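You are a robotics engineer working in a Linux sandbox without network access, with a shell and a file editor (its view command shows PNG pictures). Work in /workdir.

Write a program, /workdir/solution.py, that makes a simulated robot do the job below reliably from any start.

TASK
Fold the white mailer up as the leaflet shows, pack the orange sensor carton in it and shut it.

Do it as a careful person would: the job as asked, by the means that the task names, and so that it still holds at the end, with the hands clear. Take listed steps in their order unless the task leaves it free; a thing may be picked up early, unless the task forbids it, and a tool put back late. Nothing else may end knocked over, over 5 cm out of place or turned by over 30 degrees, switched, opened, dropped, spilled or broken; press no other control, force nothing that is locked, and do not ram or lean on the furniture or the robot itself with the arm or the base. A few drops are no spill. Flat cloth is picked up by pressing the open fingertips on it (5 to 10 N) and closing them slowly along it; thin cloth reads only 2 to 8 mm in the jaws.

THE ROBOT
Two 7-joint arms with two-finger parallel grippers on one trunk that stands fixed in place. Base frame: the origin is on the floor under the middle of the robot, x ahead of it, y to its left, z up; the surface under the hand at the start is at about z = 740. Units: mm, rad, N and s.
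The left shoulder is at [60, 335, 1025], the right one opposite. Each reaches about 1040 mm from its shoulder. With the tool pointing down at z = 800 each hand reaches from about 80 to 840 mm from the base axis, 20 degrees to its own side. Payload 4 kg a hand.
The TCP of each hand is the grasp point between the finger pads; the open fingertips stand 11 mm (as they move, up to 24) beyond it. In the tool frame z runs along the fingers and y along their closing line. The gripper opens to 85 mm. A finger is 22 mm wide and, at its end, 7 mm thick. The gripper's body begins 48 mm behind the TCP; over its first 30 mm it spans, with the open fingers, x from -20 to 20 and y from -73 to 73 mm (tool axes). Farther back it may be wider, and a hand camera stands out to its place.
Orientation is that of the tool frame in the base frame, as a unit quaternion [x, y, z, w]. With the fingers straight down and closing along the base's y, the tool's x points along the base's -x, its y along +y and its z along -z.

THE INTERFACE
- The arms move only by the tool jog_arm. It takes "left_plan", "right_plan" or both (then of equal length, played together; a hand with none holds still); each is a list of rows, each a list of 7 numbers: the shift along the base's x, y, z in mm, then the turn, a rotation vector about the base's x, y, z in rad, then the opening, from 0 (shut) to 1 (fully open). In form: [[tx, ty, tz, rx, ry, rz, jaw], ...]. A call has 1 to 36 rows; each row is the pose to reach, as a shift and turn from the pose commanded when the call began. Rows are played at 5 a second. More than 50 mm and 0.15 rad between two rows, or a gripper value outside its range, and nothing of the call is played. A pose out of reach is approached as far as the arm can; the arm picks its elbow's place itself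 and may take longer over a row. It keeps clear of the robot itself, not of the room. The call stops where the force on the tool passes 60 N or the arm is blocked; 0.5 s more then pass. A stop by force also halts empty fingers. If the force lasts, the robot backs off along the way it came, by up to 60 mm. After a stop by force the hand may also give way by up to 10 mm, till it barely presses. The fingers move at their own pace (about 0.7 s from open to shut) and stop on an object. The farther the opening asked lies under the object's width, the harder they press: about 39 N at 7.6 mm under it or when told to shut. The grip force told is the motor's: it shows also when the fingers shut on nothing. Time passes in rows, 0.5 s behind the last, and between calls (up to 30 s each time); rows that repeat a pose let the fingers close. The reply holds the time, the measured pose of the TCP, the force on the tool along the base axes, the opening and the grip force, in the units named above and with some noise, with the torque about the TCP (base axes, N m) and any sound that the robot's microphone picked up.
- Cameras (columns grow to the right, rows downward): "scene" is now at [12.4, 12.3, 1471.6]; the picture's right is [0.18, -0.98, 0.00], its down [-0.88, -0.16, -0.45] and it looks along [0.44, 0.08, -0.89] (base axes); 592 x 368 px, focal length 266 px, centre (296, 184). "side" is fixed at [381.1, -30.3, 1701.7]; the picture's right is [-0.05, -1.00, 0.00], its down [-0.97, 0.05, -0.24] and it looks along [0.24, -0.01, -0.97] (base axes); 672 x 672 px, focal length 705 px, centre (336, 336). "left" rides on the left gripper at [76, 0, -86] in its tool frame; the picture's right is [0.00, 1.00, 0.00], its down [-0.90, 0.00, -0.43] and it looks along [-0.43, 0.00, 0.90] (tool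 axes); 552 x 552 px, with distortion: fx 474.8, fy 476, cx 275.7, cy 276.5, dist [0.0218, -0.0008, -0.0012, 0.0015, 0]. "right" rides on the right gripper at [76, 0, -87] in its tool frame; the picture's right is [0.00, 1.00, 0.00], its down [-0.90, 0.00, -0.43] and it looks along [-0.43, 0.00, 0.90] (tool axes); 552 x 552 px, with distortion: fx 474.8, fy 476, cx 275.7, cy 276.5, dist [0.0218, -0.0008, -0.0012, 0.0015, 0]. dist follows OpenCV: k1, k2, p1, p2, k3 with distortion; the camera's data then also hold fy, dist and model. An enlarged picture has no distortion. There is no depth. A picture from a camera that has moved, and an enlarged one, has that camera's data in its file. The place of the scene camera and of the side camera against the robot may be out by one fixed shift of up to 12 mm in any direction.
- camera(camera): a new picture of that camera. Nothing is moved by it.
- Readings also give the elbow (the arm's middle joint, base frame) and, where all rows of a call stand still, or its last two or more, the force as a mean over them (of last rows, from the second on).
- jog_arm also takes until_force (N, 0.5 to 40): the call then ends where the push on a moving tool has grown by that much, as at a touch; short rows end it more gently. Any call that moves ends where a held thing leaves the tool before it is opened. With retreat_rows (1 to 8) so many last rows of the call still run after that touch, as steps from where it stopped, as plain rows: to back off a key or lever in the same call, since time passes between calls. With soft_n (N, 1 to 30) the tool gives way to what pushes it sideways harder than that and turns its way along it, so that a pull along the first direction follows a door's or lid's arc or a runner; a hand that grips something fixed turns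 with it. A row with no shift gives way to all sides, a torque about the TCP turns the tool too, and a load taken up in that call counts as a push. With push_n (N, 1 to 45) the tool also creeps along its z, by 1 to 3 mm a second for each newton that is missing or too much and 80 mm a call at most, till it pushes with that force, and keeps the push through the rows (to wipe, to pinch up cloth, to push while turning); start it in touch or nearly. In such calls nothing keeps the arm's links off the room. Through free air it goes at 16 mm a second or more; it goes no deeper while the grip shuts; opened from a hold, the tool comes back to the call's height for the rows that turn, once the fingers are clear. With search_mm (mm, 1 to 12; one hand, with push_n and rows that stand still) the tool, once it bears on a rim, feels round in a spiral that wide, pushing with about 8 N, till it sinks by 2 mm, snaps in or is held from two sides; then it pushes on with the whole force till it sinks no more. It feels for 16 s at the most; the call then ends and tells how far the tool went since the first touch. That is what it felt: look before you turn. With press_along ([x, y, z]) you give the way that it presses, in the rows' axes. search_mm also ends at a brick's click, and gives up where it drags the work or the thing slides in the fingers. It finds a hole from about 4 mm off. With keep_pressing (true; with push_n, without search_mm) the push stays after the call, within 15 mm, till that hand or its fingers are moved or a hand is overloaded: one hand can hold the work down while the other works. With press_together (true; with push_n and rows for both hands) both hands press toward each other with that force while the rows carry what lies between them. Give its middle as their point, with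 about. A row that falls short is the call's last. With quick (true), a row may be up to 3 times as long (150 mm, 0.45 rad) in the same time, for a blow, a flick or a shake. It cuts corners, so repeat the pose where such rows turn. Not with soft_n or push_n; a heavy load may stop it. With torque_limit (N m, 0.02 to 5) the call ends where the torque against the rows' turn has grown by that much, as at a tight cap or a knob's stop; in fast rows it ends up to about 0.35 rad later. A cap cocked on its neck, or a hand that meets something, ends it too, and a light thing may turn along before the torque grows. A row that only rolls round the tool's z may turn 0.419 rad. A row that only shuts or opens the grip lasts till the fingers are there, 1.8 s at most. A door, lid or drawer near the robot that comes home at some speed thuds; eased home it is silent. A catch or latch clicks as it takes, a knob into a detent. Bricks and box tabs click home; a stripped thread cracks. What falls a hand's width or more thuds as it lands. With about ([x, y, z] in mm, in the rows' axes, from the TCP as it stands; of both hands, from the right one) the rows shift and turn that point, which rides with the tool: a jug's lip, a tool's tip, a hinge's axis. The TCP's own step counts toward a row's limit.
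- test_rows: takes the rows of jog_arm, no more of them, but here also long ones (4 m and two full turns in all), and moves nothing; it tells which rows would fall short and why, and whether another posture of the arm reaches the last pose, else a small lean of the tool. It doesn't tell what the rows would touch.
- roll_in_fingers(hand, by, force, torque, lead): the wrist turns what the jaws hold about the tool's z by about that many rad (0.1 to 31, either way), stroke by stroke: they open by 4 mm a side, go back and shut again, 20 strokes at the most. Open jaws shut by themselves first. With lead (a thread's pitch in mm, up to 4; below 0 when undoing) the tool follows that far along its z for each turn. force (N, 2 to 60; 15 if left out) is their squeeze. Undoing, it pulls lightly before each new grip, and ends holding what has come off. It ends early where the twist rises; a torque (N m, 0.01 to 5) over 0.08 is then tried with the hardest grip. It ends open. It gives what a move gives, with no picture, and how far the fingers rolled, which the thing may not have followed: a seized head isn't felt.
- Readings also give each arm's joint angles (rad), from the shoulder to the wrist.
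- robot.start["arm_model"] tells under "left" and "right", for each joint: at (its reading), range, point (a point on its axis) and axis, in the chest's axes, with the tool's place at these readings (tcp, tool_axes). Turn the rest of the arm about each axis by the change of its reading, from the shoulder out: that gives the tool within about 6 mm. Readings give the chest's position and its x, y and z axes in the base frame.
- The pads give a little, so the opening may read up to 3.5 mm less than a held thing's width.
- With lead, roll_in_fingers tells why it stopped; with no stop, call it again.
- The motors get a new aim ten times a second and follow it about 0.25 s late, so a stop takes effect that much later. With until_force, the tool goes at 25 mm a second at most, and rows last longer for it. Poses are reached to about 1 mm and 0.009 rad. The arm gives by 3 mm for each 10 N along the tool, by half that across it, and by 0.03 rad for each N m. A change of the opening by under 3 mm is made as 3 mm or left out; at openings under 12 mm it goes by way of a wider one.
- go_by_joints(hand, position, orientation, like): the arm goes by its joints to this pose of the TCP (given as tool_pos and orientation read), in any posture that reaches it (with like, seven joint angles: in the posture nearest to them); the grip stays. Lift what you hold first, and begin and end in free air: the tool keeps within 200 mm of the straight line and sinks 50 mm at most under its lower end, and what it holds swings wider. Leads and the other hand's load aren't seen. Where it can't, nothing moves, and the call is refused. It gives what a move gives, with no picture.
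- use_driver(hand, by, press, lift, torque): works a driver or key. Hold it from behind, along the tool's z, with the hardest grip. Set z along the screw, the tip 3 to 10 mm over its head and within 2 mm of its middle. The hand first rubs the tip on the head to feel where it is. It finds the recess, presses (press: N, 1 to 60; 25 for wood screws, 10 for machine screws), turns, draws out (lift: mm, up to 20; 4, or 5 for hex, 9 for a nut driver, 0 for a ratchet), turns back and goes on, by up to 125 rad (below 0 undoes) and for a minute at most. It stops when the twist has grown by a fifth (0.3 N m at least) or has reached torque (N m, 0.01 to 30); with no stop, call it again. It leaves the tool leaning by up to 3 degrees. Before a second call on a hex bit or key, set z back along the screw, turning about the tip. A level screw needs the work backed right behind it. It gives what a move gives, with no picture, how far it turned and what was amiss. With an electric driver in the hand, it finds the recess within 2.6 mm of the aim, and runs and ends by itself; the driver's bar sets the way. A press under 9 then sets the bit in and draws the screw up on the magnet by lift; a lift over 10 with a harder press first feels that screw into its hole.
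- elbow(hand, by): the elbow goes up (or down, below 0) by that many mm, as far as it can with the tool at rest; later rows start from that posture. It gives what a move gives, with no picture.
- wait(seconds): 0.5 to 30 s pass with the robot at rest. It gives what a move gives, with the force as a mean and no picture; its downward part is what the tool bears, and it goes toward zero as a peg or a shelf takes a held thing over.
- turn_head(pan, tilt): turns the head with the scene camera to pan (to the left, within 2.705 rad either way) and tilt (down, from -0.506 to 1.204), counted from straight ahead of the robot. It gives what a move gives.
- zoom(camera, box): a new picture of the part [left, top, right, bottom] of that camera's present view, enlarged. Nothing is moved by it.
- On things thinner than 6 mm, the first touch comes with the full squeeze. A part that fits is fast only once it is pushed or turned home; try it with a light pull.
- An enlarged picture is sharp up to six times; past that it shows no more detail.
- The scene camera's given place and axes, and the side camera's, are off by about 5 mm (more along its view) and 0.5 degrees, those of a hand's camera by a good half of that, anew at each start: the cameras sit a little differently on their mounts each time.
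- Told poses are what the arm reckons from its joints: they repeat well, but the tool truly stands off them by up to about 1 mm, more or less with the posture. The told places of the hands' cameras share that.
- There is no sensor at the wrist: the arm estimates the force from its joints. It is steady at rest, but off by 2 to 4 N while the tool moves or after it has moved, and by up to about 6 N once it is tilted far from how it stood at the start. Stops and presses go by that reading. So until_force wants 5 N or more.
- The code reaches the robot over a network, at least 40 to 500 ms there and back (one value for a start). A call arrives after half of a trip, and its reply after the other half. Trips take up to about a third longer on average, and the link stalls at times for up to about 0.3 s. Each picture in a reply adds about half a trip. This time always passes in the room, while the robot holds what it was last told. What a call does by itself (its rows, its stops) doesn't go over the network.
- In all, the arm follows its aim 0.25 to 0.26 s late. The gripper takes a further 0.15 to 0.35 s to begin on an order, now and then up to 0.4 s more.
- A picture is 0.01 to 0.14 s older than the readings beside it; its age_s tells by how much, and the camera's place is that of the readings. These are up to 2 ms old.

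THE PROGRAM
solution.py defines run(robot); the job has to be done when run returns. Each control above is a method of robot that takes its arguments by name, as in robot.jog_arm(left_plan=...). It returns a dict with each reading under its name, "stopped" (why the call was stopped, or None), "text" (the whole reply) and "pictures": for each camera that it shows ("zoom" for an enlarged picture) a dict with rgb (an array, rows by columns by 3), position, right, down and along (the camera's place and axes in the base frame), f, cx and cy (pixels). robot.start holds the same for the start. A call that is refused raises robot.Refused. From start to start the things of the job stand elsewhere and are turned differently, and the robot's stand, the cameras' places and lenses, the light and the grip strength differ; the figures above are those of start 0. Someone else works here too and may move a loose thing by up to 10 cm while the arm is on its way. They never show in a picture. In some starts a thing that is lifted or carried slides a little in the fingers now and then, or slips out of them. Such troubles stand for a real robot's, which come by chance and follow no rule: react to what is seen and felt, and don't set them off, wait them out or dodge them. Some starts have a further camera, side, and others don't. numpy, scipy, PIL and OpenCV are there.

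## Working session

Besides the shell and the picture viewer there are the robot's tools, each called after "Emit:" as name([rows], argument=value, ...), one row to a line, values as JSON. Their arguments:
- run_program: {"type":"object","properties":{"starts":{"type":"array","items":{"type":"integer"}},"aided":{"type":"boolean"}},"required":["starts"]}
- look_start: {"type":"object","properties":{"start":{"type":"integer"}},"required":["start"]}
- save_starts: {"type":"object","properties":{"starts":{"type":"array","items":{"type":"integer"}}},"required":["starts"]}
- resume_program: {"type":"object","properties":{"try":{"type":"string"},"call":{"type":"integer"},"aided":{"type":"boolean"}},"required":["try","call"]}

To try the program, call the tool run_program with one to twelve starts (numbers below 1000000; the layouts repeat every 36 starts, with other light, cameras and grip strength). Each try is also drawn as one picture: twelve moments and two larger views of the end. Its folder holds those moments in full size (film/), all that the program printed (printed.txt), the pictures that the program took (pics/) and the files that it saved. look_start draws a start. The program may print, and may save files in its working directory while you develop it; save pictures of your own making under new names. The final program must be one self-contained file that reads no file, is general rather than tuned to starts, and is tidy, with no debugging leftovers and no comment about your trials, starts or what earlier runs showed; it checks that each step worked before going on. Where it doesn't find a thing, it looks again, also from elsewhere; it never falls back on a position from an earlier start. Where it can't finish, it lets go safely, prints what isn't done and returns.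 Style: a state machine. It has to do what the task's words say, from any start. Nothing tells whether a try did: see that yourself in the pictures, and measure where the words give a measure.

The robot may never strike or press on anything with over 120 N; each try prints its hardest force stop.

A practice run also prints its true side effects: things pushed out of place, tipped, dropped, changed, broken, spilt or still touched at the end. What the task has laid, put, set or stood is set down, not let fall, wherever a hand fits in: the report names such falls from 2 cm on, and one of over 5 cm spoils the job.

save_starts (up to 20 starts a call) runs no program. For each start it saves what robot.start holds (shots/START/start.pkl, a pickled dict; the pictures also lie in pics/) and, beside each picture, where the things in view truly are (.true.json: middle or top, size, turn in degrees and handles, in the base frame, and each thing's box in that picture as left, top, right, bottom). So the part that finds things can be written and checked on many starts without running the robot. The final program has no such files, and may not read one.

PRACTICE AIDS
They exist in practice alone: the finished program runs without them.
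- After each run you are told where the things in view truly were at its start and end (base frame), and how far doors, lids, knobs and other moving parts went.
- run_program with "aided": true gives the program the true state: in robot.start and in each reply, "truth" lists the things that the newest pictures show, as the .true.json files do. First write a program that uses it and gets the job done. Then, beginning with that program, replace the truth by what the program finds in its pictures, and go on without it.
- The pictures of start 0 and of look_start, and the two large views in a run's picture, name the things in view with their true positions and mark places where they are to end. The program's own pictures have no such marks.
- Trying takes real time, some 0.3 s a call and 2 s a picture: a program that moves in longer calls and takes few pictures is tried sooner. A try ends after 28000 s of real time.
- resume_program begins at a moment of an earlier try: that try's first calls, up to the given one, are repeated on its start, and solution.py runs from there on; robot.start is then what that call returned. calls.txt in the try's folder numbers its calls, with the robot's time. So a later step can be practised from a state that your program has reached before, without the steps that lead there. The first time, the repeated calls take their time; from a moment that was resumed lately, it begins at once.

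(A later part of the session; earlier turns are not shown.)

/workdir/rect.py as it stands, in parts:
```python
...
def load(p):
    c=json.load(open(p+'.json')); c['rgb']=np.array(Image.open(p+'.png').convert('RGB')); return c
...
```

```bash
cd /workdir; cat dev/ops.py
```

```text
DOWN=A(0,0,-1); EX,EY,EZ=np.eye(3)
def box(b):
    b.take(b.r.wait(seconds=0.5)); m=b.T['white mailer']; return Frame(m['centre'][0],m['centre'][1],rad(m['yaw']))
def lean(s,beta): return A(-s*np.cos(rad(beta)),0,-np.sin(rad(beta)))
HAND={-1:'left',1:'right'}
both=lambda f:{HAND[s]:f(s) for s in(-1,1)}
def pad(F,p,z,cam,w,toward=None,jaw=None):
    """pose with the tip edge of the pad that lies `toward` (None: the middle) at p"""
    R=frame(z,cam); off=0 if toward is None else np.sign(R[:,1]@toward)*w/2
    P,R,j=F.tool(p,z,cam,w,(0,off)); return P,R,(j if jaw is None else jaw)
def say(b,*a):
    F=lambda h:h[0].upper()+'(%.0f %.0f %.0f|%.1f)'%(*b.force(h),b.last[h+'_gripper_width'])
    print(f"{b.last['clock']:.0f}",*a,F('left'),F('right'),b.angles())
def snap(b,M,half=230): b.look('scene',M.p(0,30,40),half)
def carton(b):
    c=b.T['orange sensor carton']; return Frame(c['centre'][0],c['centre'][1],rad(c['yaw']))
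def move_carton(b,h,C,D,x=(1,0,0),z1=0,high=120):
    P=lambda F,z,w:(F.p(0,0,27+z),F.R@frame(DOWN,x),w/85.3)
    travel(b,**{h:P(C,high,75)})
    b.go(**{h:[P(C,20,75),P(C,0,75),P(C,0,37),P(C,0,37)]},step=20); print('grip',b.last[h+'_gripper_width'],b.last[h+'_grip_force'])
    b.go(**{h:[P(C,high,37),P(D,high,37),P(D,z1+10,37)]})
    b.go(**{h:[P(D,z1,37),P(D,z1,55),P(D,z1,55)]},step=4)
    b.go(**{h:[P(D,high,55)]})
W0=Frame(0,0,rad(-90))
def home_pose(s): return W0.tool((s*280+60,400,240),DOWN,(0,-1,0),30)
def home(b): travel(b,**both(home_pose))
def hold_pose(M,s,x,y,z,beta=50):
    """shut fingers leaning to the hand's own side"""
    return W0.tool(W0.inv(M.p(x,y,z+7*np.cos(rad(beta)))),lean(s,beta),(0,-1,0))

def bear(b,h,n):
    p,R=b.cmd[h]; b.go(**{h:[(p,R,None)]*3},push_n=n,keep_pressing=True,press_along=[0,0,-1]); say(b,'bear')
def press(b,h,pose,n):
    b.go(**{h:[pose(12),pose(2)]},step=25); bear(b,h,n)
def release(b,h,up=120):
    p,R=b.meas(h); b.cmd[h]=(p,R); b.go(**{h:[(p+EZ*20,R,None),(p+EZ*up,R,None)]}); b.cmd[h]=b.meas(h)
def raise_panel(b,h,M,edge,out,R,cam,w=0,n=16,top=90):
    H=edge-out*R
    P=lambda r,a,dz=0:pad(M,H+out*(r*np.cos(rad(a))+11)+EZ*(r*np.sin(rad(a))+dz),DOWN,cam,w)
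    b.go(**{h:[P(R+5,0,8)]}); b.go(**{h:[P(R+4,0,-.5)]},step=5); f0=b.force(h); d=7.
    for _ in range(3):
        b.go(**{h:[P(R-d,0,-.5)]},step=5); f=(b.force(h)-f0)@M.R@out
        if f>0.88*n: break
        d+=min(6,(n-f)*0.6)
    arc=[P(R-d*np.interp(a,(30,60,90),(1,.5,.35)),a,-.5) for a in np.arange(5,top+1,5)]
    b.go(**{h:arc},step=6)
    b.go(**{h:[P(R+15,top)]},step=8)
def over(M,edge,out,cam,w=0,z=120): return pad(M,edge+out*16+EZ*z,DOWN,cam,w)
def front_wall(b,M,s):
    h,g=HAND[s],HAND[-s]; x=28; edge=A(x,-106.7,0); cam=-EY
    hold=lambda z:hold_pose(M,-s,x,24,z)
    travel(b,**{h:over(M,edge,-EY,cam),g:hold(120)}); press(b,g,hold,32)
    raise_panel(b,h,M,edge,-EY,55.2,cam)
    S=lambda y,z:pad(M,A(x,y-11,z),DOWN,cam,0)
    T=lambda a,r=44:S(-51.5-r*np.cos(rad(a))-1.5*np.sin(rad(a)),1.5+r*np.sin(rad(a))-1.5*np.cos(rad(a)))
    b.go(**{h:[S(-105,70),S(-105,28)]}); b.go(**{h:[S(-75,36)]+[T(a) for a in(90,105,120,130,137)]},step=8); say(b,137)
    for a in(141,145): b.go(**{h:[T(a)]}); say(b,a)
    b.take(b.r.wait(seconds=9)); say(b,'held')
    b.go(**{h:[T(a) for a in(130,115,100,85)]+[S(-75,44),S(-75,120)]},step=12); say(b,'free')
    b.go(**{g:[hold(10),hold(120)]})
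def steer(b,h,M,N,cam):
    Q=lambda F,w=3,jaw=0,z=30:pad(F,A(-28*cam[0],-53,z),DOWN,cam,w,None,jaw)
    travel(b,**{h:Q(M,50,None,120)}); b.go(**{h:[Q(M,50,None,38),Q(M,20,None,33),Q(M),Q(M)]},step=15); say(b,'pinch')
    Fs=[Frame(*(M.o+(N.o-M.o)*t)[:2],M.yaw+(N.yaw-M.yaw)*t) for t in np.arange(1,13)/12]
    b.go(**{h:[Q(F) for F in Fs]},step=15,turn=0.08); say(b,'moved')
    b.go(**{h:[Q(N,40,None,36)]*3+[Q(N,40,None,120)]}); say(b,'free')
def flap_hold(M,s,x=170,y=0,w=80,beta=60):
    """open fingers on the flat side flap"""
    return lambda z:M.tool((s*x,y,z+7*np.cos(rad(beta))),lean(s,beta),(0,0,1),w)
def tuck_up(b,M,s):
    h,g=HAND[s],HAND[-s]; edge=A(0,255,0)
    hold=lambda z:hold_pose(M,-s,0,140,z)
    travel(b,**{h:over(M,edge,EY,-EY),g:hold(120)}); press(b,g,hold,32)
    raise_panel(b,h,M,edge,EY,48.9,-EY)
    b.go(**{h:[over(M,edge,EY,-EY)],g:[hold(10),hold(120)]}); say(b,'free')
def back_wall(b,M,s):
    h,g=HAND[s],HAND[-s]; x=0; cam=A(s,0,0)
    def Q(a,r,w=3,jaw=0,d=18,dy=0):
        lam=rad(np.clip(a-100,0,20)); u=A(0,-np.sin(lam),np.cos(lam))
        return pad(M,A(x,51.5+r*np.cos(rad(a))+dy,1.5+r*np.sin(rad(a)))+d*u,-u,cam,w,None,jaw)
    hold=flap_hold(M,-s)
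    travel(b,**{h:Q(0,154.6,70,None,100,18),g:hold(100)}); press(b,g,hold,30)
    b.go(**{h:[Q(0,154.6,70,None,40,18),Q(0,154.6,70,None,18,18),Q(0,154.6,20,None,18,-8),Q(0,154.6,10,None,18,-2),Q(0,154.6),Q(0,154.6)]},step=10); say(b,'pinch')
    for A_ in((0,5,10),(15,20,25),(30,40,50),(60,70,80),(90,100),(110,120),(130,),(140,),(145,),(150,),(155,)):
        b.go(**{h:[Q(a,154.6+np.interp(a,(30,60),(2,1))) for a in A_]},step=12); say(b,A_[-1])
    snap(b,M)
    b.take(b.r.wait(seconds=9)); say(b,'held')
    b.go(**{h:[Q(a,155) for a in(140,125,110,95,85)]}); say(b,85)
    b.go(**{h:[Q(85,155,50,None)]*3+[Q(85,155,50,None,70)]}); say(b,'free')
    b.go(**{g:[hold(10),hold(120)]})
def ear(b,M,s,w,beta=19,z=25):
    """w: -1 front, +1 back"""
    h=HAND[s]; t=lean(s,beta)
    F=lambda x,y,o=32,jaw=None,dz=0:pad(M,A(s*x,w*y,z+dz),t,EZ,o,-w*EY,jaw)
    travel(b,**{h:F(175,98,dz=30)})
    b.go(**{h:[F(150,98),F(114,98),F(114,80)]},step=20)
    b.go(**{h:[F(*p) for p in((114,50),(110,36),(100,29),(85,26))]},step=8); say(b,'85')
    b.go(**{h:[F(*p) for p in((74,27,27),(62,33,21))]},step=6); say(b,'62')
    b.go(**{h:[F(57,42,11),F(57,48,4),F(57,48,4)]},step=6); say(b,'pinch')
    b.go(**{h:[F(57,40,13),F(60,33,20),F(72,27,27),F(90,26),F(150,26)]},step=8); say(b,'out')
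def ears(b,M,s):
    g=HAND[-s]; hold=flap_hold(M,-s)
    travel(b,**{g:hold(100)}); press(b,g,hold,25)
    ear(b,M,s,-1); ear(b,M,s,1)
    b.go(**{g:[hold(10),hold(120)],HAND[s]:[(b.cmd[HAND[s]][0]+A(0,-s*30,120),b.cmd[HAND[s]][1],None)]})
def base_hold(M,s,x=22,y=-8,beta=82):
    return lambda z:M.tool((s*x,y,z+1),lean(s,beta)+EY*0.11,-EY)
def wall_pose(M,s,z,w=3,jaw=0,x=55,beta=77): return pad(M,A(s*x,-51.5,z),lean(s,beta),s*EX,w,None,jaw)
def wall_hold(b,M,s,x=55,z=32,beta=77):
    g=HAND[s]; Q=lambda *a:wall_pose(M,s,*a,x=x,beta=beta)
    travel(b,**{g:Q(130,30,None)})
    b.go(**{g:[Q(70,30,None),Q(z,30,None),Q(z,12,None),Q(z),Q(z)]},step=20); bear(b,g,22)
def wall_free(b,M,s):
    Q=lambda *a:wall_pose(M,s,*a)
    g=HAND[s]; p,R=b.meas(g); b.cmd[g]=(p,R); b.go(**{g:[(p+EZ*7,R,0)]+[(p+EZ*7,R,0.35)]*3+[(p+EZ*110,R,None)]})
def side_lift(b,M,s):
    h,g=HAND[s],HAND[-s]; out=s*EX; edge=A(s*203.8,-3,0); hold=base_hold(M,-s)
    travel(b,**{h:over(M,edge,out,out,32),g:hold(120)}); press(b,g,hold,28)
    raise_panel(b,h,M,edge,out,57,out,32,n=12)
    b.go(**{h:[over(M,edge,out,out,32)]}); say(b,'free')
def side_raise(b,M,s):
    h=HAND[s]; y=-15
    Q=lambda a,w=3,jaw=0,d=20,dx=0,r=59:pad(M,A(s*(88.3+r*np.cos(rad(a))+dx),y,1.5+r*np.sin(rad(a))+d),DOWN,-EY,w,None,jaw)
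    travel(b,**{h:Q(0,78,None,110,28)})
    b.go(**{h:[Q(0,78,None,45,28),Q(0,78,None,9,28),Q(0,50,None,12,12),Q(0,24,None,20,-7),Q(0,10,None,20,-2),Q(0),Q(0)]},step=10); say(b,'pinch')
    for A_ in((10,20),(30,40,50),(60,70,80),(90,)):
        b.go(**{h:[Q(a,r=60) for a in A_]},step=8)
    b.take(b.r.wait(seconds=3))
    b.go(**{h:[Q(70),Q(50)]+[Q(50,44,None,20,8)]*3+[Q(50,44,None,75,8)]}); say(b,'free')
def ridge_pose(M,s,x,z): return pad(M,A(s*x,-10,z),A(0,0.21,-1),s*EX,0)
def side_ridge(b,M,s):
    h=HAND[s]; C=lambda x,z:ridge_pose(M,s,x,z)
    travel(b,**{h:C(185,130)})
    b.go(**{h:[C(185,84),C(125,84),C(100,68),C(88,67)]}); say(b,'swept')
    for p in((85,63),(81,58),(78,53),(78,48)):
        b.go(**{h:[C(*p)]},step=8); say(b,p)
    b.take(b.r.wait(seconds=6))
    b.go(**{h:[C(82,58),C(95,70),C(140,90),C(170,130)]},step=12); say(b,'free')
def side_roll(b,M,s):
    h=HAND[s]; y=-12
    F=lambda x,z,o=44,jaw=None:pad(M,A(s*x,y,z),DOWN,-EY,o,-s*EX,jaw)
    travel(b,**{h:F(185,125)}); b.go(**{h:[F(185,60)]})
    b.go(**{h:[F(*p) for p in((150,62),(125,72),(100,78),(80,76),(64,68),(56,56),(54,42),(56,26))]},step=8); say(b)
    for p in((61,22,30),(71,21,20),(77,22,14),(80,24,10,0),(86,24,10,0),(86,22,14),(86,12,14)):
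        r=b.go(**{h:[F(*p),F(*p)]},step=8); say(b,p)
    b.go(**{h:[F(83,15,14)]+[F(70,22,30)]*2+[F(70,90,30)]}); say(b,'free')
    C=lambda x,z:ridge_pose(M,s,x,z)
    travel(b,**{h:C(82,95)}); b.go(**{h:[C(82,64)]}); b.go(**{h:[C(82,48)]},step=4); say(b,'seat')
    b.go(**{h:[C(82,130)]}); say(b,'free')
def side_up(b,M,s):
    side_lift(b,M,s); side_raise(b,M,s)
    release(b,HAND[-s],140)
def side_in(b,M,s):
    wall_hold(b,M,-s); M=box(b); side_ridge(b,M,s); side_roll(b,M,s); wall_free(b,M,-s)

def overfold(b,M,s,w,top=162):
    h=HAND[s]; x=s*28; tilt=rad(15); t=A(0,-w*np.sin(tilt),-np.cos(tilt)); cam=w*EY
    def S(y,z):
        P,R,j=pad(M,A(x,w*y,z),t,cam,0); return P+R[:,0]*11,R,j
    T=lambda a,r=44:S(51.5+r*np.cos(rad(a))+1.5*np.sin(rad(a)),1.5+r*np.sin(rad(a))-1.5*np.cos(rad(a)))
    if w>0: travel(b,**{h:S(150,250)}); b.go(**{h:[S(150,40)]})
    else: travel(b,**{h:S(110,250)}); b.go(**{h:[S(110,28)]})
    b.go(**{h:[S(75,38)]+[T(a) for a in(90,105,120,135)]},step=10); say(b,135)
    for a in(145,152,157,top): b.go(**{h:[T(a)]},step=8); say(b,a)
    b.take(b.r.wait(seconds=10)); say(b,'held')
    b.go(**{h:[T(a) for a in(150,135,120,105,90)]+([S(140,45),S(140,250)] if w>0 else [S(75,44),S(85,120)])},step=15); say(b,'free')

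def pack_pose(M,y,z,w): return (M.p(-10,y,z+tip_len(42)+15),M.R@frame(DOWN,-EX),w/85.3)
def pack(b,M):
    h='left'; C=carton(b)
    if np.cos(C.yaw-M.yaw)<0: C=Frame(*C.o[:2],C.yaw+np.pi)
    G=lambda z,w:(C.p(0,0,z+tip_len(42)+15),C.R@frame(DOWN,-EX),w/85.3)
    travel(b,**{h:G(90,70)}); b.go(**{h:[G(25,70),G(0,70),G(0,37),G(0,37)]},step=20); say(b,'grip')
    b.go(**{h:[G(70,37)]})
    P=lambda *a:pack_pose(M,*a)
    V=lambda y:(M.p(-210,y,110),P(0,0,37)[1],37/85.3)
    b.go(**{h:[V(max(-50,M.inv(C.o)[1]-60)),V(-50),P(-50,72,37)]},step=40); say(b,'above')
    b.go(**{h:[P(-1,68,37),P(-1,10,37)]},step=12); say(b,'low')
    b.go(**{h:[P(-1,3,37)]},step=4); say(b,'down')
    b.go(**{h:[P(-1,3,50)]*2+[P(-1,60,50),P(-50,70,50),P(-50,120,50)]},step=15); say(b,'out',b.T['orange sensor carton']['centre'])
def wing_pose(M,s,x,y,o=32,jaw=None): return pad(M,A(s*x,y,117),lean(s,19),EZ,o,-EY,jaw)
def lid_hold(b,M,s):
    h=HAND[s]; F=lambda *a:wing_pose(M,s,*a)
    travel(b,**{h:F(160,30,50)}); b.go(**{h:[F(52,30,50),F(52,44,15),F(52,50,3,0),F(52,50,3,0)]},step=15); say(b,'lid hold')
def lid_free(b,M,s):
    h=HAND[s]; F=lambda *a:wing_pose(M,s,*a)
    b.go(**{h:[F(52,32,40)]*3+[F(150,32,40)]},step=20)
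def wing(b,M,s):
    h=HAND[s]; F=lambda *a:wing_pose(M,s,*a)
    travel(b,**{h:F(160,75)})
    b.go(**{h:[F(106,75)]},step=20)
    b.go(**{h:[F(*p) for p in((106,50),(102,36),(92,29),(77,26))]},step=8); say(b,'77')
    b.go(**{h:[F(*p) for p in((66,27,27),(54,33,21))]},step=6); say(b,'54')
    b.go(**{h:[F(49,42,11),F(49,48,4),F(49,48,4)]},step=6); say(b,'pinch')
def wing_free(b,M,s):
    F=lambda *a:wing_pose(M,s,*a)
    b.go(**{HAND[s]:[F(49,40,15),F(52,33,23),F(64,27,30),F(82,26,34),F(150,26,34)]},step=12); say(b,'wing free')
def on_tuck(lam,tau,r,off=1.5):
    a,t=rad(lam),rad(lam+tau)
    return A(0,51.5-99.6*np.sin(a)-r*np.sin(t)+off*np.cos(t),56.5+99.6*np.cos(a)+r*np.cos(t)+off*np.sin(t))
def tuck(b,M,s):
    h=HAND[s]; T=lambda tau:pad(M,on_tuck(0,tau,36,5)+A(0,3.5*np.cos(rad(min(tau,90))),-3.5),DOWN,s*EX,0)
    travel(b,**{h:pad(M,A(0,90,235),DOWN,s*EX,0)}); b.go(**{h:[pad(M,A(0,90,188),DOWN,s*EX,0),T(0)]})
    for A_ in((15,30),(45,60),(75,90),(100,108)): b.go(**{h:[T(a) for a in A_]},step=8); say(b,A_[-1])
    b.go(**{h:[T(90),T(70),pad(M,A(0,25,225),DOWN,s*EX,0)]},step=15); say(b,'free')
def ridge_hold(M,s,w=66): return lambda z:pad(M,A(s*95,-5,56.5+z),lean(s,68),s*EX,w)
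def shut_pose(M,s,lam,tau,w=62): return pad(M,on_tuck(lam,tau,28,5)+A(0,3.5,-3.5),DOWN,s*EX,w,-EY)
def shut(b,M,s):
    h,g=HAND[s],HAND[-s]; hold=ridge_hold(M,-s); S=lambda *a:shut_pose(M,s,*a)
    travel(b,**{g:hold(70),h:S(-5,20)}); press(b,g,hold,25)
    for p in((3,55),(6,70),(12,85),(25,98),(40,112),(50,122),(58,126),(65,124)):
        b.go(**{h:[S(*p)]},step=8); say(b,p)
        
    V=lambda y,z,w:pad(M,A(0,y,z),DOWN,s*EX,w,-EY)
    for p in((-40,68,62),(-46,65,65),(-54,61,70),(-56,56,70),(-56,53,70)):
        b.go(**{h:[V(*p)]},step=4); say(b,p)
    b.take(b.r.wait(seconds=6)); b.go(**{h:[V(-56,64,70)]},step=4); say(b,'off'); b.go(**{h:[V(-56,220,70)]}); say(b,'free'); release(b,g)
```

```bash
cd /workdir; cat dev/kin.py; cat dev/coll.py; cat dev/fake.py; cat dev/e5.py dev/e4.py; cat dev/mk.sh; cat dry.py
```

```text
def skew(a): return np.array([[0,-a[2],a[1]],[a[2],0,-a[0]],[-a[1],a[0],0]])
class Chain:
    def __init__(s,m,chest=(0,0,1024.9)):
        s.q0=np.array(m['at']); s.lim=np.array(m['range']); s.pt=np.array(m['point'])+chest
        s.ax=np.array([unit(a) for a in m['axis']]); s.tcp=np.array(m['tcp'])+chest
        u,_,v=np.linalg.svd(np.array(m['tool_axes']).T); s.R0=u@v
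        s.K=[skew(a) for a in s.ax]; s.K2=[k@k for k in s.K]
    def fk(s,q):
        R=np.eye(3); t=np.zeros(3); P=np.empty((7,3)); X=np.empty((7,3)); d=q-s.q0
        for i in range(7):
            P[i]=R@s.pt[i]+t; X[i]=R@s.ax[i]
            R=R@(np.eye(3)+np.sin(d[i])*s.K[i]+(1-np.cos(d[i]))*s.K2[i]); t=P[i]-R@s.pt[i]
        return R@s.tcp+t,R@s.R0,P,X
    def ik(s,p,R,q,n=60,pull=0.1):
        q=np.array(q,float); mid=s.lim.mean(1); half=(s.lim[:,1]-s.lim[:,0])/2
        for i in range(n):
            a,B,P,X=s.fk(q); e=np.r_[(p-a)/300,cv2.Rodrigues(R@B.T)[0].ravel()]
            if np.abs(e).max()<1e-3 and (i>8 or not pull): break
            J=np.r_[np.cross(X,a-P).T/300,X.T]; Ji=J.T@np.linalg.inv(J@J.T+1e-3*np.eye(6))
            g=-((q-mid)/half)**7*pull
            dq=Ji@e+(np.eye(7)-Ji@J)@g; dq*=min(1,0.4/np.abs(dq).max())
            q=np.clip(q+dq,s.lim[:,0],s.lim[:,1])
        return q,np.abs(e).max()<5e-3
    def margin(s,q): return np.minimum(q-s.lim[:,0],s.lim[:,1]-q)
def solve(C,p,R,q):
    """posture near q's elbow, with the wrist roll in range"""
    best=None
    for j7 in(q[6],0,-1.8,1.8):
        g=np.array(q,float); g[6]=j7; s,ok=C.ik(p,R,g,n=80)
        if ok:
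            c=np.abs(s-q)[:6].sum()*0.3-min(C.margin(s).min(),0.4)*5
            if best is None or c<best[0]: best=(c,s)
    return None if best is None else best[1]
def route(b,h,w,n=8):
    C=b.C[h]; q=np.array(b.last[h+'_joint angles']); s=solve(C,w[0],w[1],q)
    if s is None: raise RuntimeError(f'no ik {h} {w[0]}')
    p=b.cmd[h][0]
    return [(p+(w[0]-p)*t,C.fk(q+(s-q)*t)[1],w[2]) for t in np.arange(1,n)/n]+[w]
def travel(b,**W):
    if not hasattr(b,'C'): b.C={h:Chain(b.r.start['arm_model'][h]) for h in('left','right')}
    for h in W: b.cmd[h]=b.meas(h)
    b.go(**{h:route(b,h,w) for h,w in W.items()},step=45,turn=0.145)
    for h in W: b.cmd[h]=b.meas(h)
import os
D=os.path.dirname(os.path.abspath(__file__))
for f in('lib','kin','model','ops'): exec(open(f'{D}/{f}.py').read())
from scipy.spatial import cKDTree
def boxpts(x0,x1,y0,y1,d0,d1,h=3.):
    g=lambda a,b:np.linspace(a,b,max(2,int(abs(b-a)/h)+1))
    X,Y,Z=np.meshgrid(g(x0,x1),g(y0,y1),g(d0,d1),indexing='ij'); m=np.zeros(X.shape,bool)
    m[[0,-1]]=1; m[:,[0,-1]]=1; m[:,:,[0,-1]]=1
    return np.stack([X[m],Y[m],Z[m]],1)
import functools
@functools.lru_cache(200)
def hand(w):
    """named point sets in the tool frame"""
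    L=tip_len(w); up=24-L; H={}
    def sym(p): return np.r_[p,p*A(1,-1,1)]
    H['pad']=sym(boxpts(-11,11,w/2,w/2+7,up,up+37,1.5))
    H['backing']=sym(boxpts(-7.5,7.5,w/2+7,w/2+13,up+7,up+45))
    a=A(w/2+28,up+45); c=A(64+9*min(1,w/40),88); ln=[]
    for p,q in((A(w/2+13,up+30),a),(a,c),(c,A(38,110)),(A(w/2+3,up+45),A(13,90))):
        for t in np.linspace(0,1,18):
            for x in np.linspace(-1,1,9): ln.append((x*(19 if q[1]>60 else 10),*(p+(q-p)*t)))
    H['link']=sym(np.array(ln)); H['palm']=boxpts(-25,25,-38,38,90,124)
    H['cyl']=np.array([(38*np.cos(a),38*np.sin(a),d) for a in np.linspace(0,6.28,40) for d in np.arange(124,330,5)])
    H['black']=boxpts(-55,-27,-20,20,106,146); H['cam']=boxpts(62,100,-22,22,106,141); H['vis']=boxpts(30,85,-46,46,164,194)
    return {k:np.c_[v[:,:2],24-v[:,2]] for k,v in H.items()}
def handpts(pose,M):
    P,R,j=pose; return {k:(v@R.T+P-M.o)@M.R for k,v in hand(round(j*85.3)).items()}
def polydist(q,o):
    a=o; e=np.roll(o,-1,0)-o; d=q[:,None]-a; t=np.clip((d*e).sum(2)/(e*e).sum(1),0,1)
    dist=np.linalg.norm(d-t[...,None]*e,axis=2).min(1)
    c=((a[:,1]>q[:,1:2])!=((a+e)[:,1]>q[:,1:2]))&(q[:,:1]<a[:,0]+(q[:,1:2]-a[:,1])*e[:,0]/np.where(e[:,1]==0,1e-9,e[:,1]))
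    return np.where(c.sum(1)%2==1,0,dist)
def clear(pose,M,ang,under=8,skip=()):
    T=placed(ang); out=[]
    for k,p in handpts(pose,M).items():
        if k in skip or p[:,2].min()>215 or np.abs(p[:,:2]).min(0).max()>260: continue
        if p[:,2].min()<under and k not in('pad','backing'): out.append((round(p[:,2].min(),1),k,'table'))
        for n,(R,t) in T.items():
            q=(p-t)@R; m=np.abs(q[:,2]-1.5)<under+2
            if not m.any(): continue
            d=(np.hypot(polydist(q[m,:2],PANELS[n][3]),np.maximum(0,np.abs(q[m,2]-1.5)-1.5))).min()
            if d<under: out.append((round(float(d),1),k,n))
    return sorted(out)
def gap(a,b,M):
    Ha,Hb=handpts(a,M),handpts(b,M)
    na,nb=[np.concatenate([[k]*len(v[::3]) for k,v in H.items()]) for H in(Ha,Hb)]; pa,pb=[np.concatenate([v[::3] for v in H.values()]) for H in(Ha,Hb)]
    d,i=cKDTree(pa).query(pb,distance_upper_bound=40); j=d.argmin()
    return (40,'','') if d[j]>40 else (round(float(d[j]),1),str(na[i[j]]),str(nb[j]))
    for k,p in Ha.items():
        t=cKDTree(p)
        for l,q in Hb.items(): best=min(best,(round(float(t.query(q)[0].min()),1),k,l))
    return best
WALLS=dict(fw=88,bw=88,lid=7,tf=-4,lfe=90,rfe=90,lbe=90,rbe=90)
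DONE=dict(WALLS,row=90,rwt=93,riw=86,low=90,lwt=93,liw=86)
M=Frame(440,-100,rad(-90))
import pickle,sys
class Fake:
    """kinematic stand-in: reports what the hands would come near"""
    class Refused(Exception): pass
    def __init__(s,M,ang,start=0,carton=(720,170,-90)):
        s.start=pickle.load(open(f'/workdir/shots/{start}/start.pkl','rb')); s.M=M; s.ang=dict(ang); s.carton=carton
        s.C={h:Chain(s.start['arm_model'][h]) for h in('left','right')}; s.t=0; s.seen={}; s.held=None
        s.S={h:[np.array(s.start[h+'_tool_pos']),Rot.from_quat(s.start[h+'_orientation']).as_matrix(),1.,np.array(s.start[h+'_joint angles'])] for h in s.C}
        s.start=dict(s.start,**s.reply())
    def reply(s):
        r=dict(clock=s.t,stopped=None,text='')
        for h,(p,R,j,q) in s.S.items(): r.update({h+'_tool_pos':p,h+'_orientation':Rot.from_matrix(R).as_quat(),h+'_gripper_width':j*85.3,h+'_ft_force':np.zeros(3),h+'_grip_force':0,h+'_joint angles':q})
        r['truth']=[dict(name='white mailer',centre=s.M.o+1,yaw=deg(s.M.yaw),tilt=0),dict(name='orange sensor carton',centre=A(*s.carton[:2],754),yaw=s.carton[2])]
        return r
    def note(s,k,v): s.seen[k]=min(s.seen.get(k,1e9),v)
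    def flush(s):
        o=' '.join(f'{k}:{v:.1f}' for k,v in sorted(s.seen.items(),key=lambda x:x[1])); s.seen={}; return o
    def jog_arm(s,left_plan=None,right_plan=None,**kw):
        W={h:p for h,p in(('left',left_plan),('right',right_plan)) if p}; S0={h:list(s.S[h]) for h in W}
        for i in range(len(next(iter(W.values())))):
            s.t+=0.2
            for h in W:
                r=W[h][i]; p=S0[h][0]+r[:3]; R=rv(r[3:6])@S0[h][1]; q,ok=s.C[h].ik(p,R,s.S[h][3],n=30)
                if not ok: s.note(h[0]+'-NOIK',0)
                m=s.C[h].margin(q)
                if m.min()<0.1: s.note(h[0]+'-J%d'%(m.argmin()+1),m.min())
                s.S[h]=[p,R,r[6],q]
                for d,k,n in clear(s.S[h][:3],s.M,s.ang,5): s.note(f'{h[0]}-{k}/{n}',d)
            if np.linalg.norm(s.S['left'][0]-s.S['right'][0])<330:
                g=gap(s.S['left'][:3],s.S['right'][:3],s.M)
                if g[0]<18: s.note('HANDS-%s/%s'%g[1:],g[0])
        s.t+=0.8; return s.reply()
    def wait(s,seconds): s.t+=seconds+0.3; return s.reply()
def say(b,*a):
    o=b.r.flush()
    if o: print(f'{b.r.t:.0f}',*a,'|',o)
def snap(*a): pass
import pickle
def run(robot):
    b=Bot(robot); D=dict(model=robot.start['arm_model'],shots=[])
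    def keep(tag,r,c): b.take(r); D['shots'].append(dict(tag=tag,pic=r['pictures'][c],q={h:b.last[h+'_joint angles'] for h in('left','right')},pose={h:b.meas(h) for h in('left','right')},w={h:b.last[h+'_gripper_width'] for h in('left','right')},T=dict(b.T))); return r['pictures'][c]
    def zoom(tag,k,P):
        u,v=proj(k,P); box=[max(0,u.min()),max(0,v.min()),min(592,u.max()),min(368,v.max())]
        keep(tag,robot.zoom(camera='scene',box=[int(x) for x in box]),'zoom')
    rest=lambda s:(A(340,-s*370,1040),frame(DOWN,(1,0,0)),0.4)
    travel(b,**both(rest)); r=b.take(robot.turn_head(pan=0.0,tilt=1.02)); print(list(r['pictures']),r['text'][-300:])
    k=keep('scene',robot.camera(camera='scene'),'scene')
    zoom('map',k,np.array([[170,0,740],[1050,0,740],[520,520,740],[520,-520,740]]))
    m=b.T['white mailer']; M=Frame(*m['centre'][:2],rad(m['yaw'])); c=M.p(0,55,0)
    ring=lambda c,r:c+r*np.array([[1,0,0],[-1,0,0],[0,1,0],[0,-1,0]])
    zoom('blank',k,ring(c,235)); zoom('carton',k,ring(carton(b).o,90))
    for h,s in(('right',1),):
        for a in(-90,0,90):
            x=A(np.cos(rad(a)),np.sin(rad(a)),0); p=c+x*60+EZ*205; p[0]=min(p[0],700)
            travel(b,**{h:(p,frame(DOWN,x),1)}); keep(h,robot.camera(camera=h),h)
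        travel(b,**{h:rest(s)})
    zoom('blank',k,ring(c,235))
    pickle.dump(D,open('survey.pkl','wb')); print(b.last['clock'])
def run(robot):
    b=Bot(robot); M=box(b)
    shut(b,M,1); home(b); M=box(b); say(b,'end'); b.take(b.r.wait(seconds=20)); say(b,'later'); snap(b,M,150)
#!/bin/bash
cd /workdir/dev; cat lib.py kin.py "$@" > ../solution.py; python3 -m py_compile ../solution.py
exec(open('dev/coll.py').read().replace("os.path.dirname(os.path.abspath(__file__))","'dev'")); exec(open('dev/fake.py').read())
r=Fake(M,DONE); b=Bot(r); home(b); r.flush()
wall_hold(b,M,1,51,45,58); pack(b,M); r.ang['lid']=-3
lid_hold(b,M,-1); r.ang['lid']=2; wall_free(b,M,1); say(b,'wf'); wing(b,M,1); r.ang['rlw']=172; lid_free(b,M,-1); say(b,'lf'); wing(b,M,-1); r.ang['llw']=172; wing_free(b,M,1); r.ang['rlw']=95
tuck(b,M,1); r.ang['tf']=52; wing_free(b,M,-1); r.ang['llw']=95; shut(b,M,1); r.ang.update(lid=90,tf=90); home(b); say(b,'end')
```

```bash
cd /workdir; cat > v1.py <<'E'
import pickle,cv2,numpy as np,sys
s=sys.argv[1]
d=pickle.load(open(f'data/survey_{s}.pkl','rb'))
ims=[]
for sh in d['shots']:
    p=sh['pic']; print(sh['tag'],p['rgb'].shape,round(p['f']),np.round(p['position']),[k for k in p if k!='rgb'])
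    im=np.zeros((552,672,3),np.uint8); a=p['rgb'][:552,:672]; im[:a.shape[0],:a.shape[1]]=a; ims.append(im)
while len(ims)%3: ims.append(ims[0]*0)
cv2.imwrite('pics/v.png',np.vstack([np.hstack(ims[i:i+3]) for i in range(0,len(ims),3)])[...,::-1])
print(d['shots'][-1]['T'])
E
python v1.py 14 | cut -c1-2500
```

```text
scene (368, 592, 3) 278 [  21.   -0. 1478.] ['position', 'right', 'down', 'along', 'f', 'cx', 'cy', 'age_s']
map (368, 592, 3) 467 [  21.   -0. 1478.] ['position', 'right', 'down', 'along', 'f', 'cx', 'cy', 'age_s']
blank (368, 592, 3) 938 [  21.   -0. 1478.] ['position', 'right', 'down', 'along', 'f', 'cx', 'cy', 'age_s']
carton (368, 592, 3) 2006 [  21.   -0. 1478.] ['position', 'right', 'down', 'along', 'f', 'cx', 'cy', 'age_s']
right (552, 552, 3) 475 [ 638. -264. 1030.] ['position', 'right', 'down', 'along', 'f', 'cx', 'cy', 'fy', 'dist', 'model', 'age_s']
right (552, 552, 3) 475 [ 774. -129. 1031.] ['position', 'right', 'down', 'along', 'f', 'cx', 'cy', 'fy', 'dist', 'model', 'age_s']
right (552, 552, 3) 475 [ 637.    9. 1031.] ['position', 'right', 'down', 'along', 'f', 'cx', 'cy', 'fy', 'dist', 'model', 'age_s']
blank (368, 592, 3) 938 [  21.   -0. 1478.] ['position', 'right', 'down', 'along', 'f', 'cx', 'cy', 'age_s']
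{'white mailer': {'name': 'white mailer', 'centre': [671.0, -85.0, 741.0], 'size': [176.0, 103.0, 3.0], 'yaw': 142.0, 'tilt': 0, 'foot_top_z': [740.0, 743.0]}, 'orange sensor carton': {'name': 'orange sensor carton', 'centre': [450.0, 100.0, 754.0], 'size': [100.0, 42.0, 28.0], 'yaw': 28.0, 'tilt': 0, 'foot_top_z': [740.0, 768.0]}, 'inside': {'name': 'white mailer inside', 'top': [669.0, -88.0, 743.0], 'size': [132.0, 76.0], 'yaw': 142.0}, 'tuck flap': {'name': 'white mailer tuck flap', 'centre': [530.0, -266.0, 741.0], 'handles': [[520.0, -279.0, 741.0]], 'moves': 'turns', 'axis': [-0.79, 0.62, 0.0], 'pivot': [544.0, -247.0, 741.0], 'now': -0.0, 'shut_open': [90.0, 0.0]}, 'lid': {'name': 'white mailer lid', 'centre': [575.0, -208.0, 741.0], 'moves': 'turns', 'axis': [-0.79, 0.62, 0.0], 'pivot': [606.0, -169.0, 741.0], 'now': -0.0, 'shut_open': [90.0, 0.0]}, 'right lid wing': {'name': 'white mailer right lid wing', 'centre': [498.0, -149.0, 741.0], 'handles': [[478.0, -146.0, 741.0]], 'moves': 'turns', 'axis': [0.62, 0.79, 0.0], 'pivot': [515.0, -159.0, 741.0], 'now': 0.0, 'shut_open': [90.0, 0.0]}, 'right inner wall': {'name': 'white mailer right inner wall', 'centre': [532.0, 24.0, 741.0], 'handles': [[517.0, 36.0, 741.0]], 'moves': 'turns', 'axis': [0.62, 0.79, 0.0], 'pivot': [553.0, 8.0, 741.0], 'now': -0.0, 'shut_open': [90.0, 0.0]}, 'right wall top': {'name': 'white mailer right wall top', 'centre': [556.0, 6.0, 741.0], 'moves': 'turns', 'axis': [0.62, 0.79, 0.0], 'pivot': [558.0, 3.0, 741.0], 'now': -0.0, 'shut_open': [90.0, 0.0]}, 'right front ear': {'name': 'white mailer right front ear', 'centre': [634.0, 42.0, 741.0], 'handles': [[619.0, 50.0, 741.0]], 'moves': 'turns', 'axis': [0.62, 0.79, 0.0], 'pivot': [653.0, 30.0, 741.0], 'now': -0.0, 'shut_open': [90.0,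 0.0]}, 'left lid wing': {'name': 'white mailer left lid wing', 'centre': [651.0, -268.0, 741.0], 'handles': [[659.0, -288.0, 741.0]], 'moves': 'turns', 'axis': [-0.62, -0.79, 0.0], 'pivot': [637.0, -254.0, 741.0], 'now': 0.0, 'shut_open': [90.0, 0.0]}, 'back wall': {'name': 'white mailer back wall', 'centre': [623.0, -147.0, 741.0], 'moves': 'turns', 'axis': [-0.79, 0.62, 0.0], 'pivot': [640.0, -125.0, 741.0], 'now': -0.0, 'shut_open': [90.0, 0.0]}, 'right back ear': {'name': 'white mailer right back ear', 'centre': [539.0, -80.0, 741.0], 'handles': [[528.0, -66.0, 741.0]], 'moves': 'turns', 'axis': [0.62, 0.79, 0.0], 'pivot': [555.0, -95.0, 741.0], 'now': 0.0, 'shut_open': [90.0, 0.0]}, 'r
```

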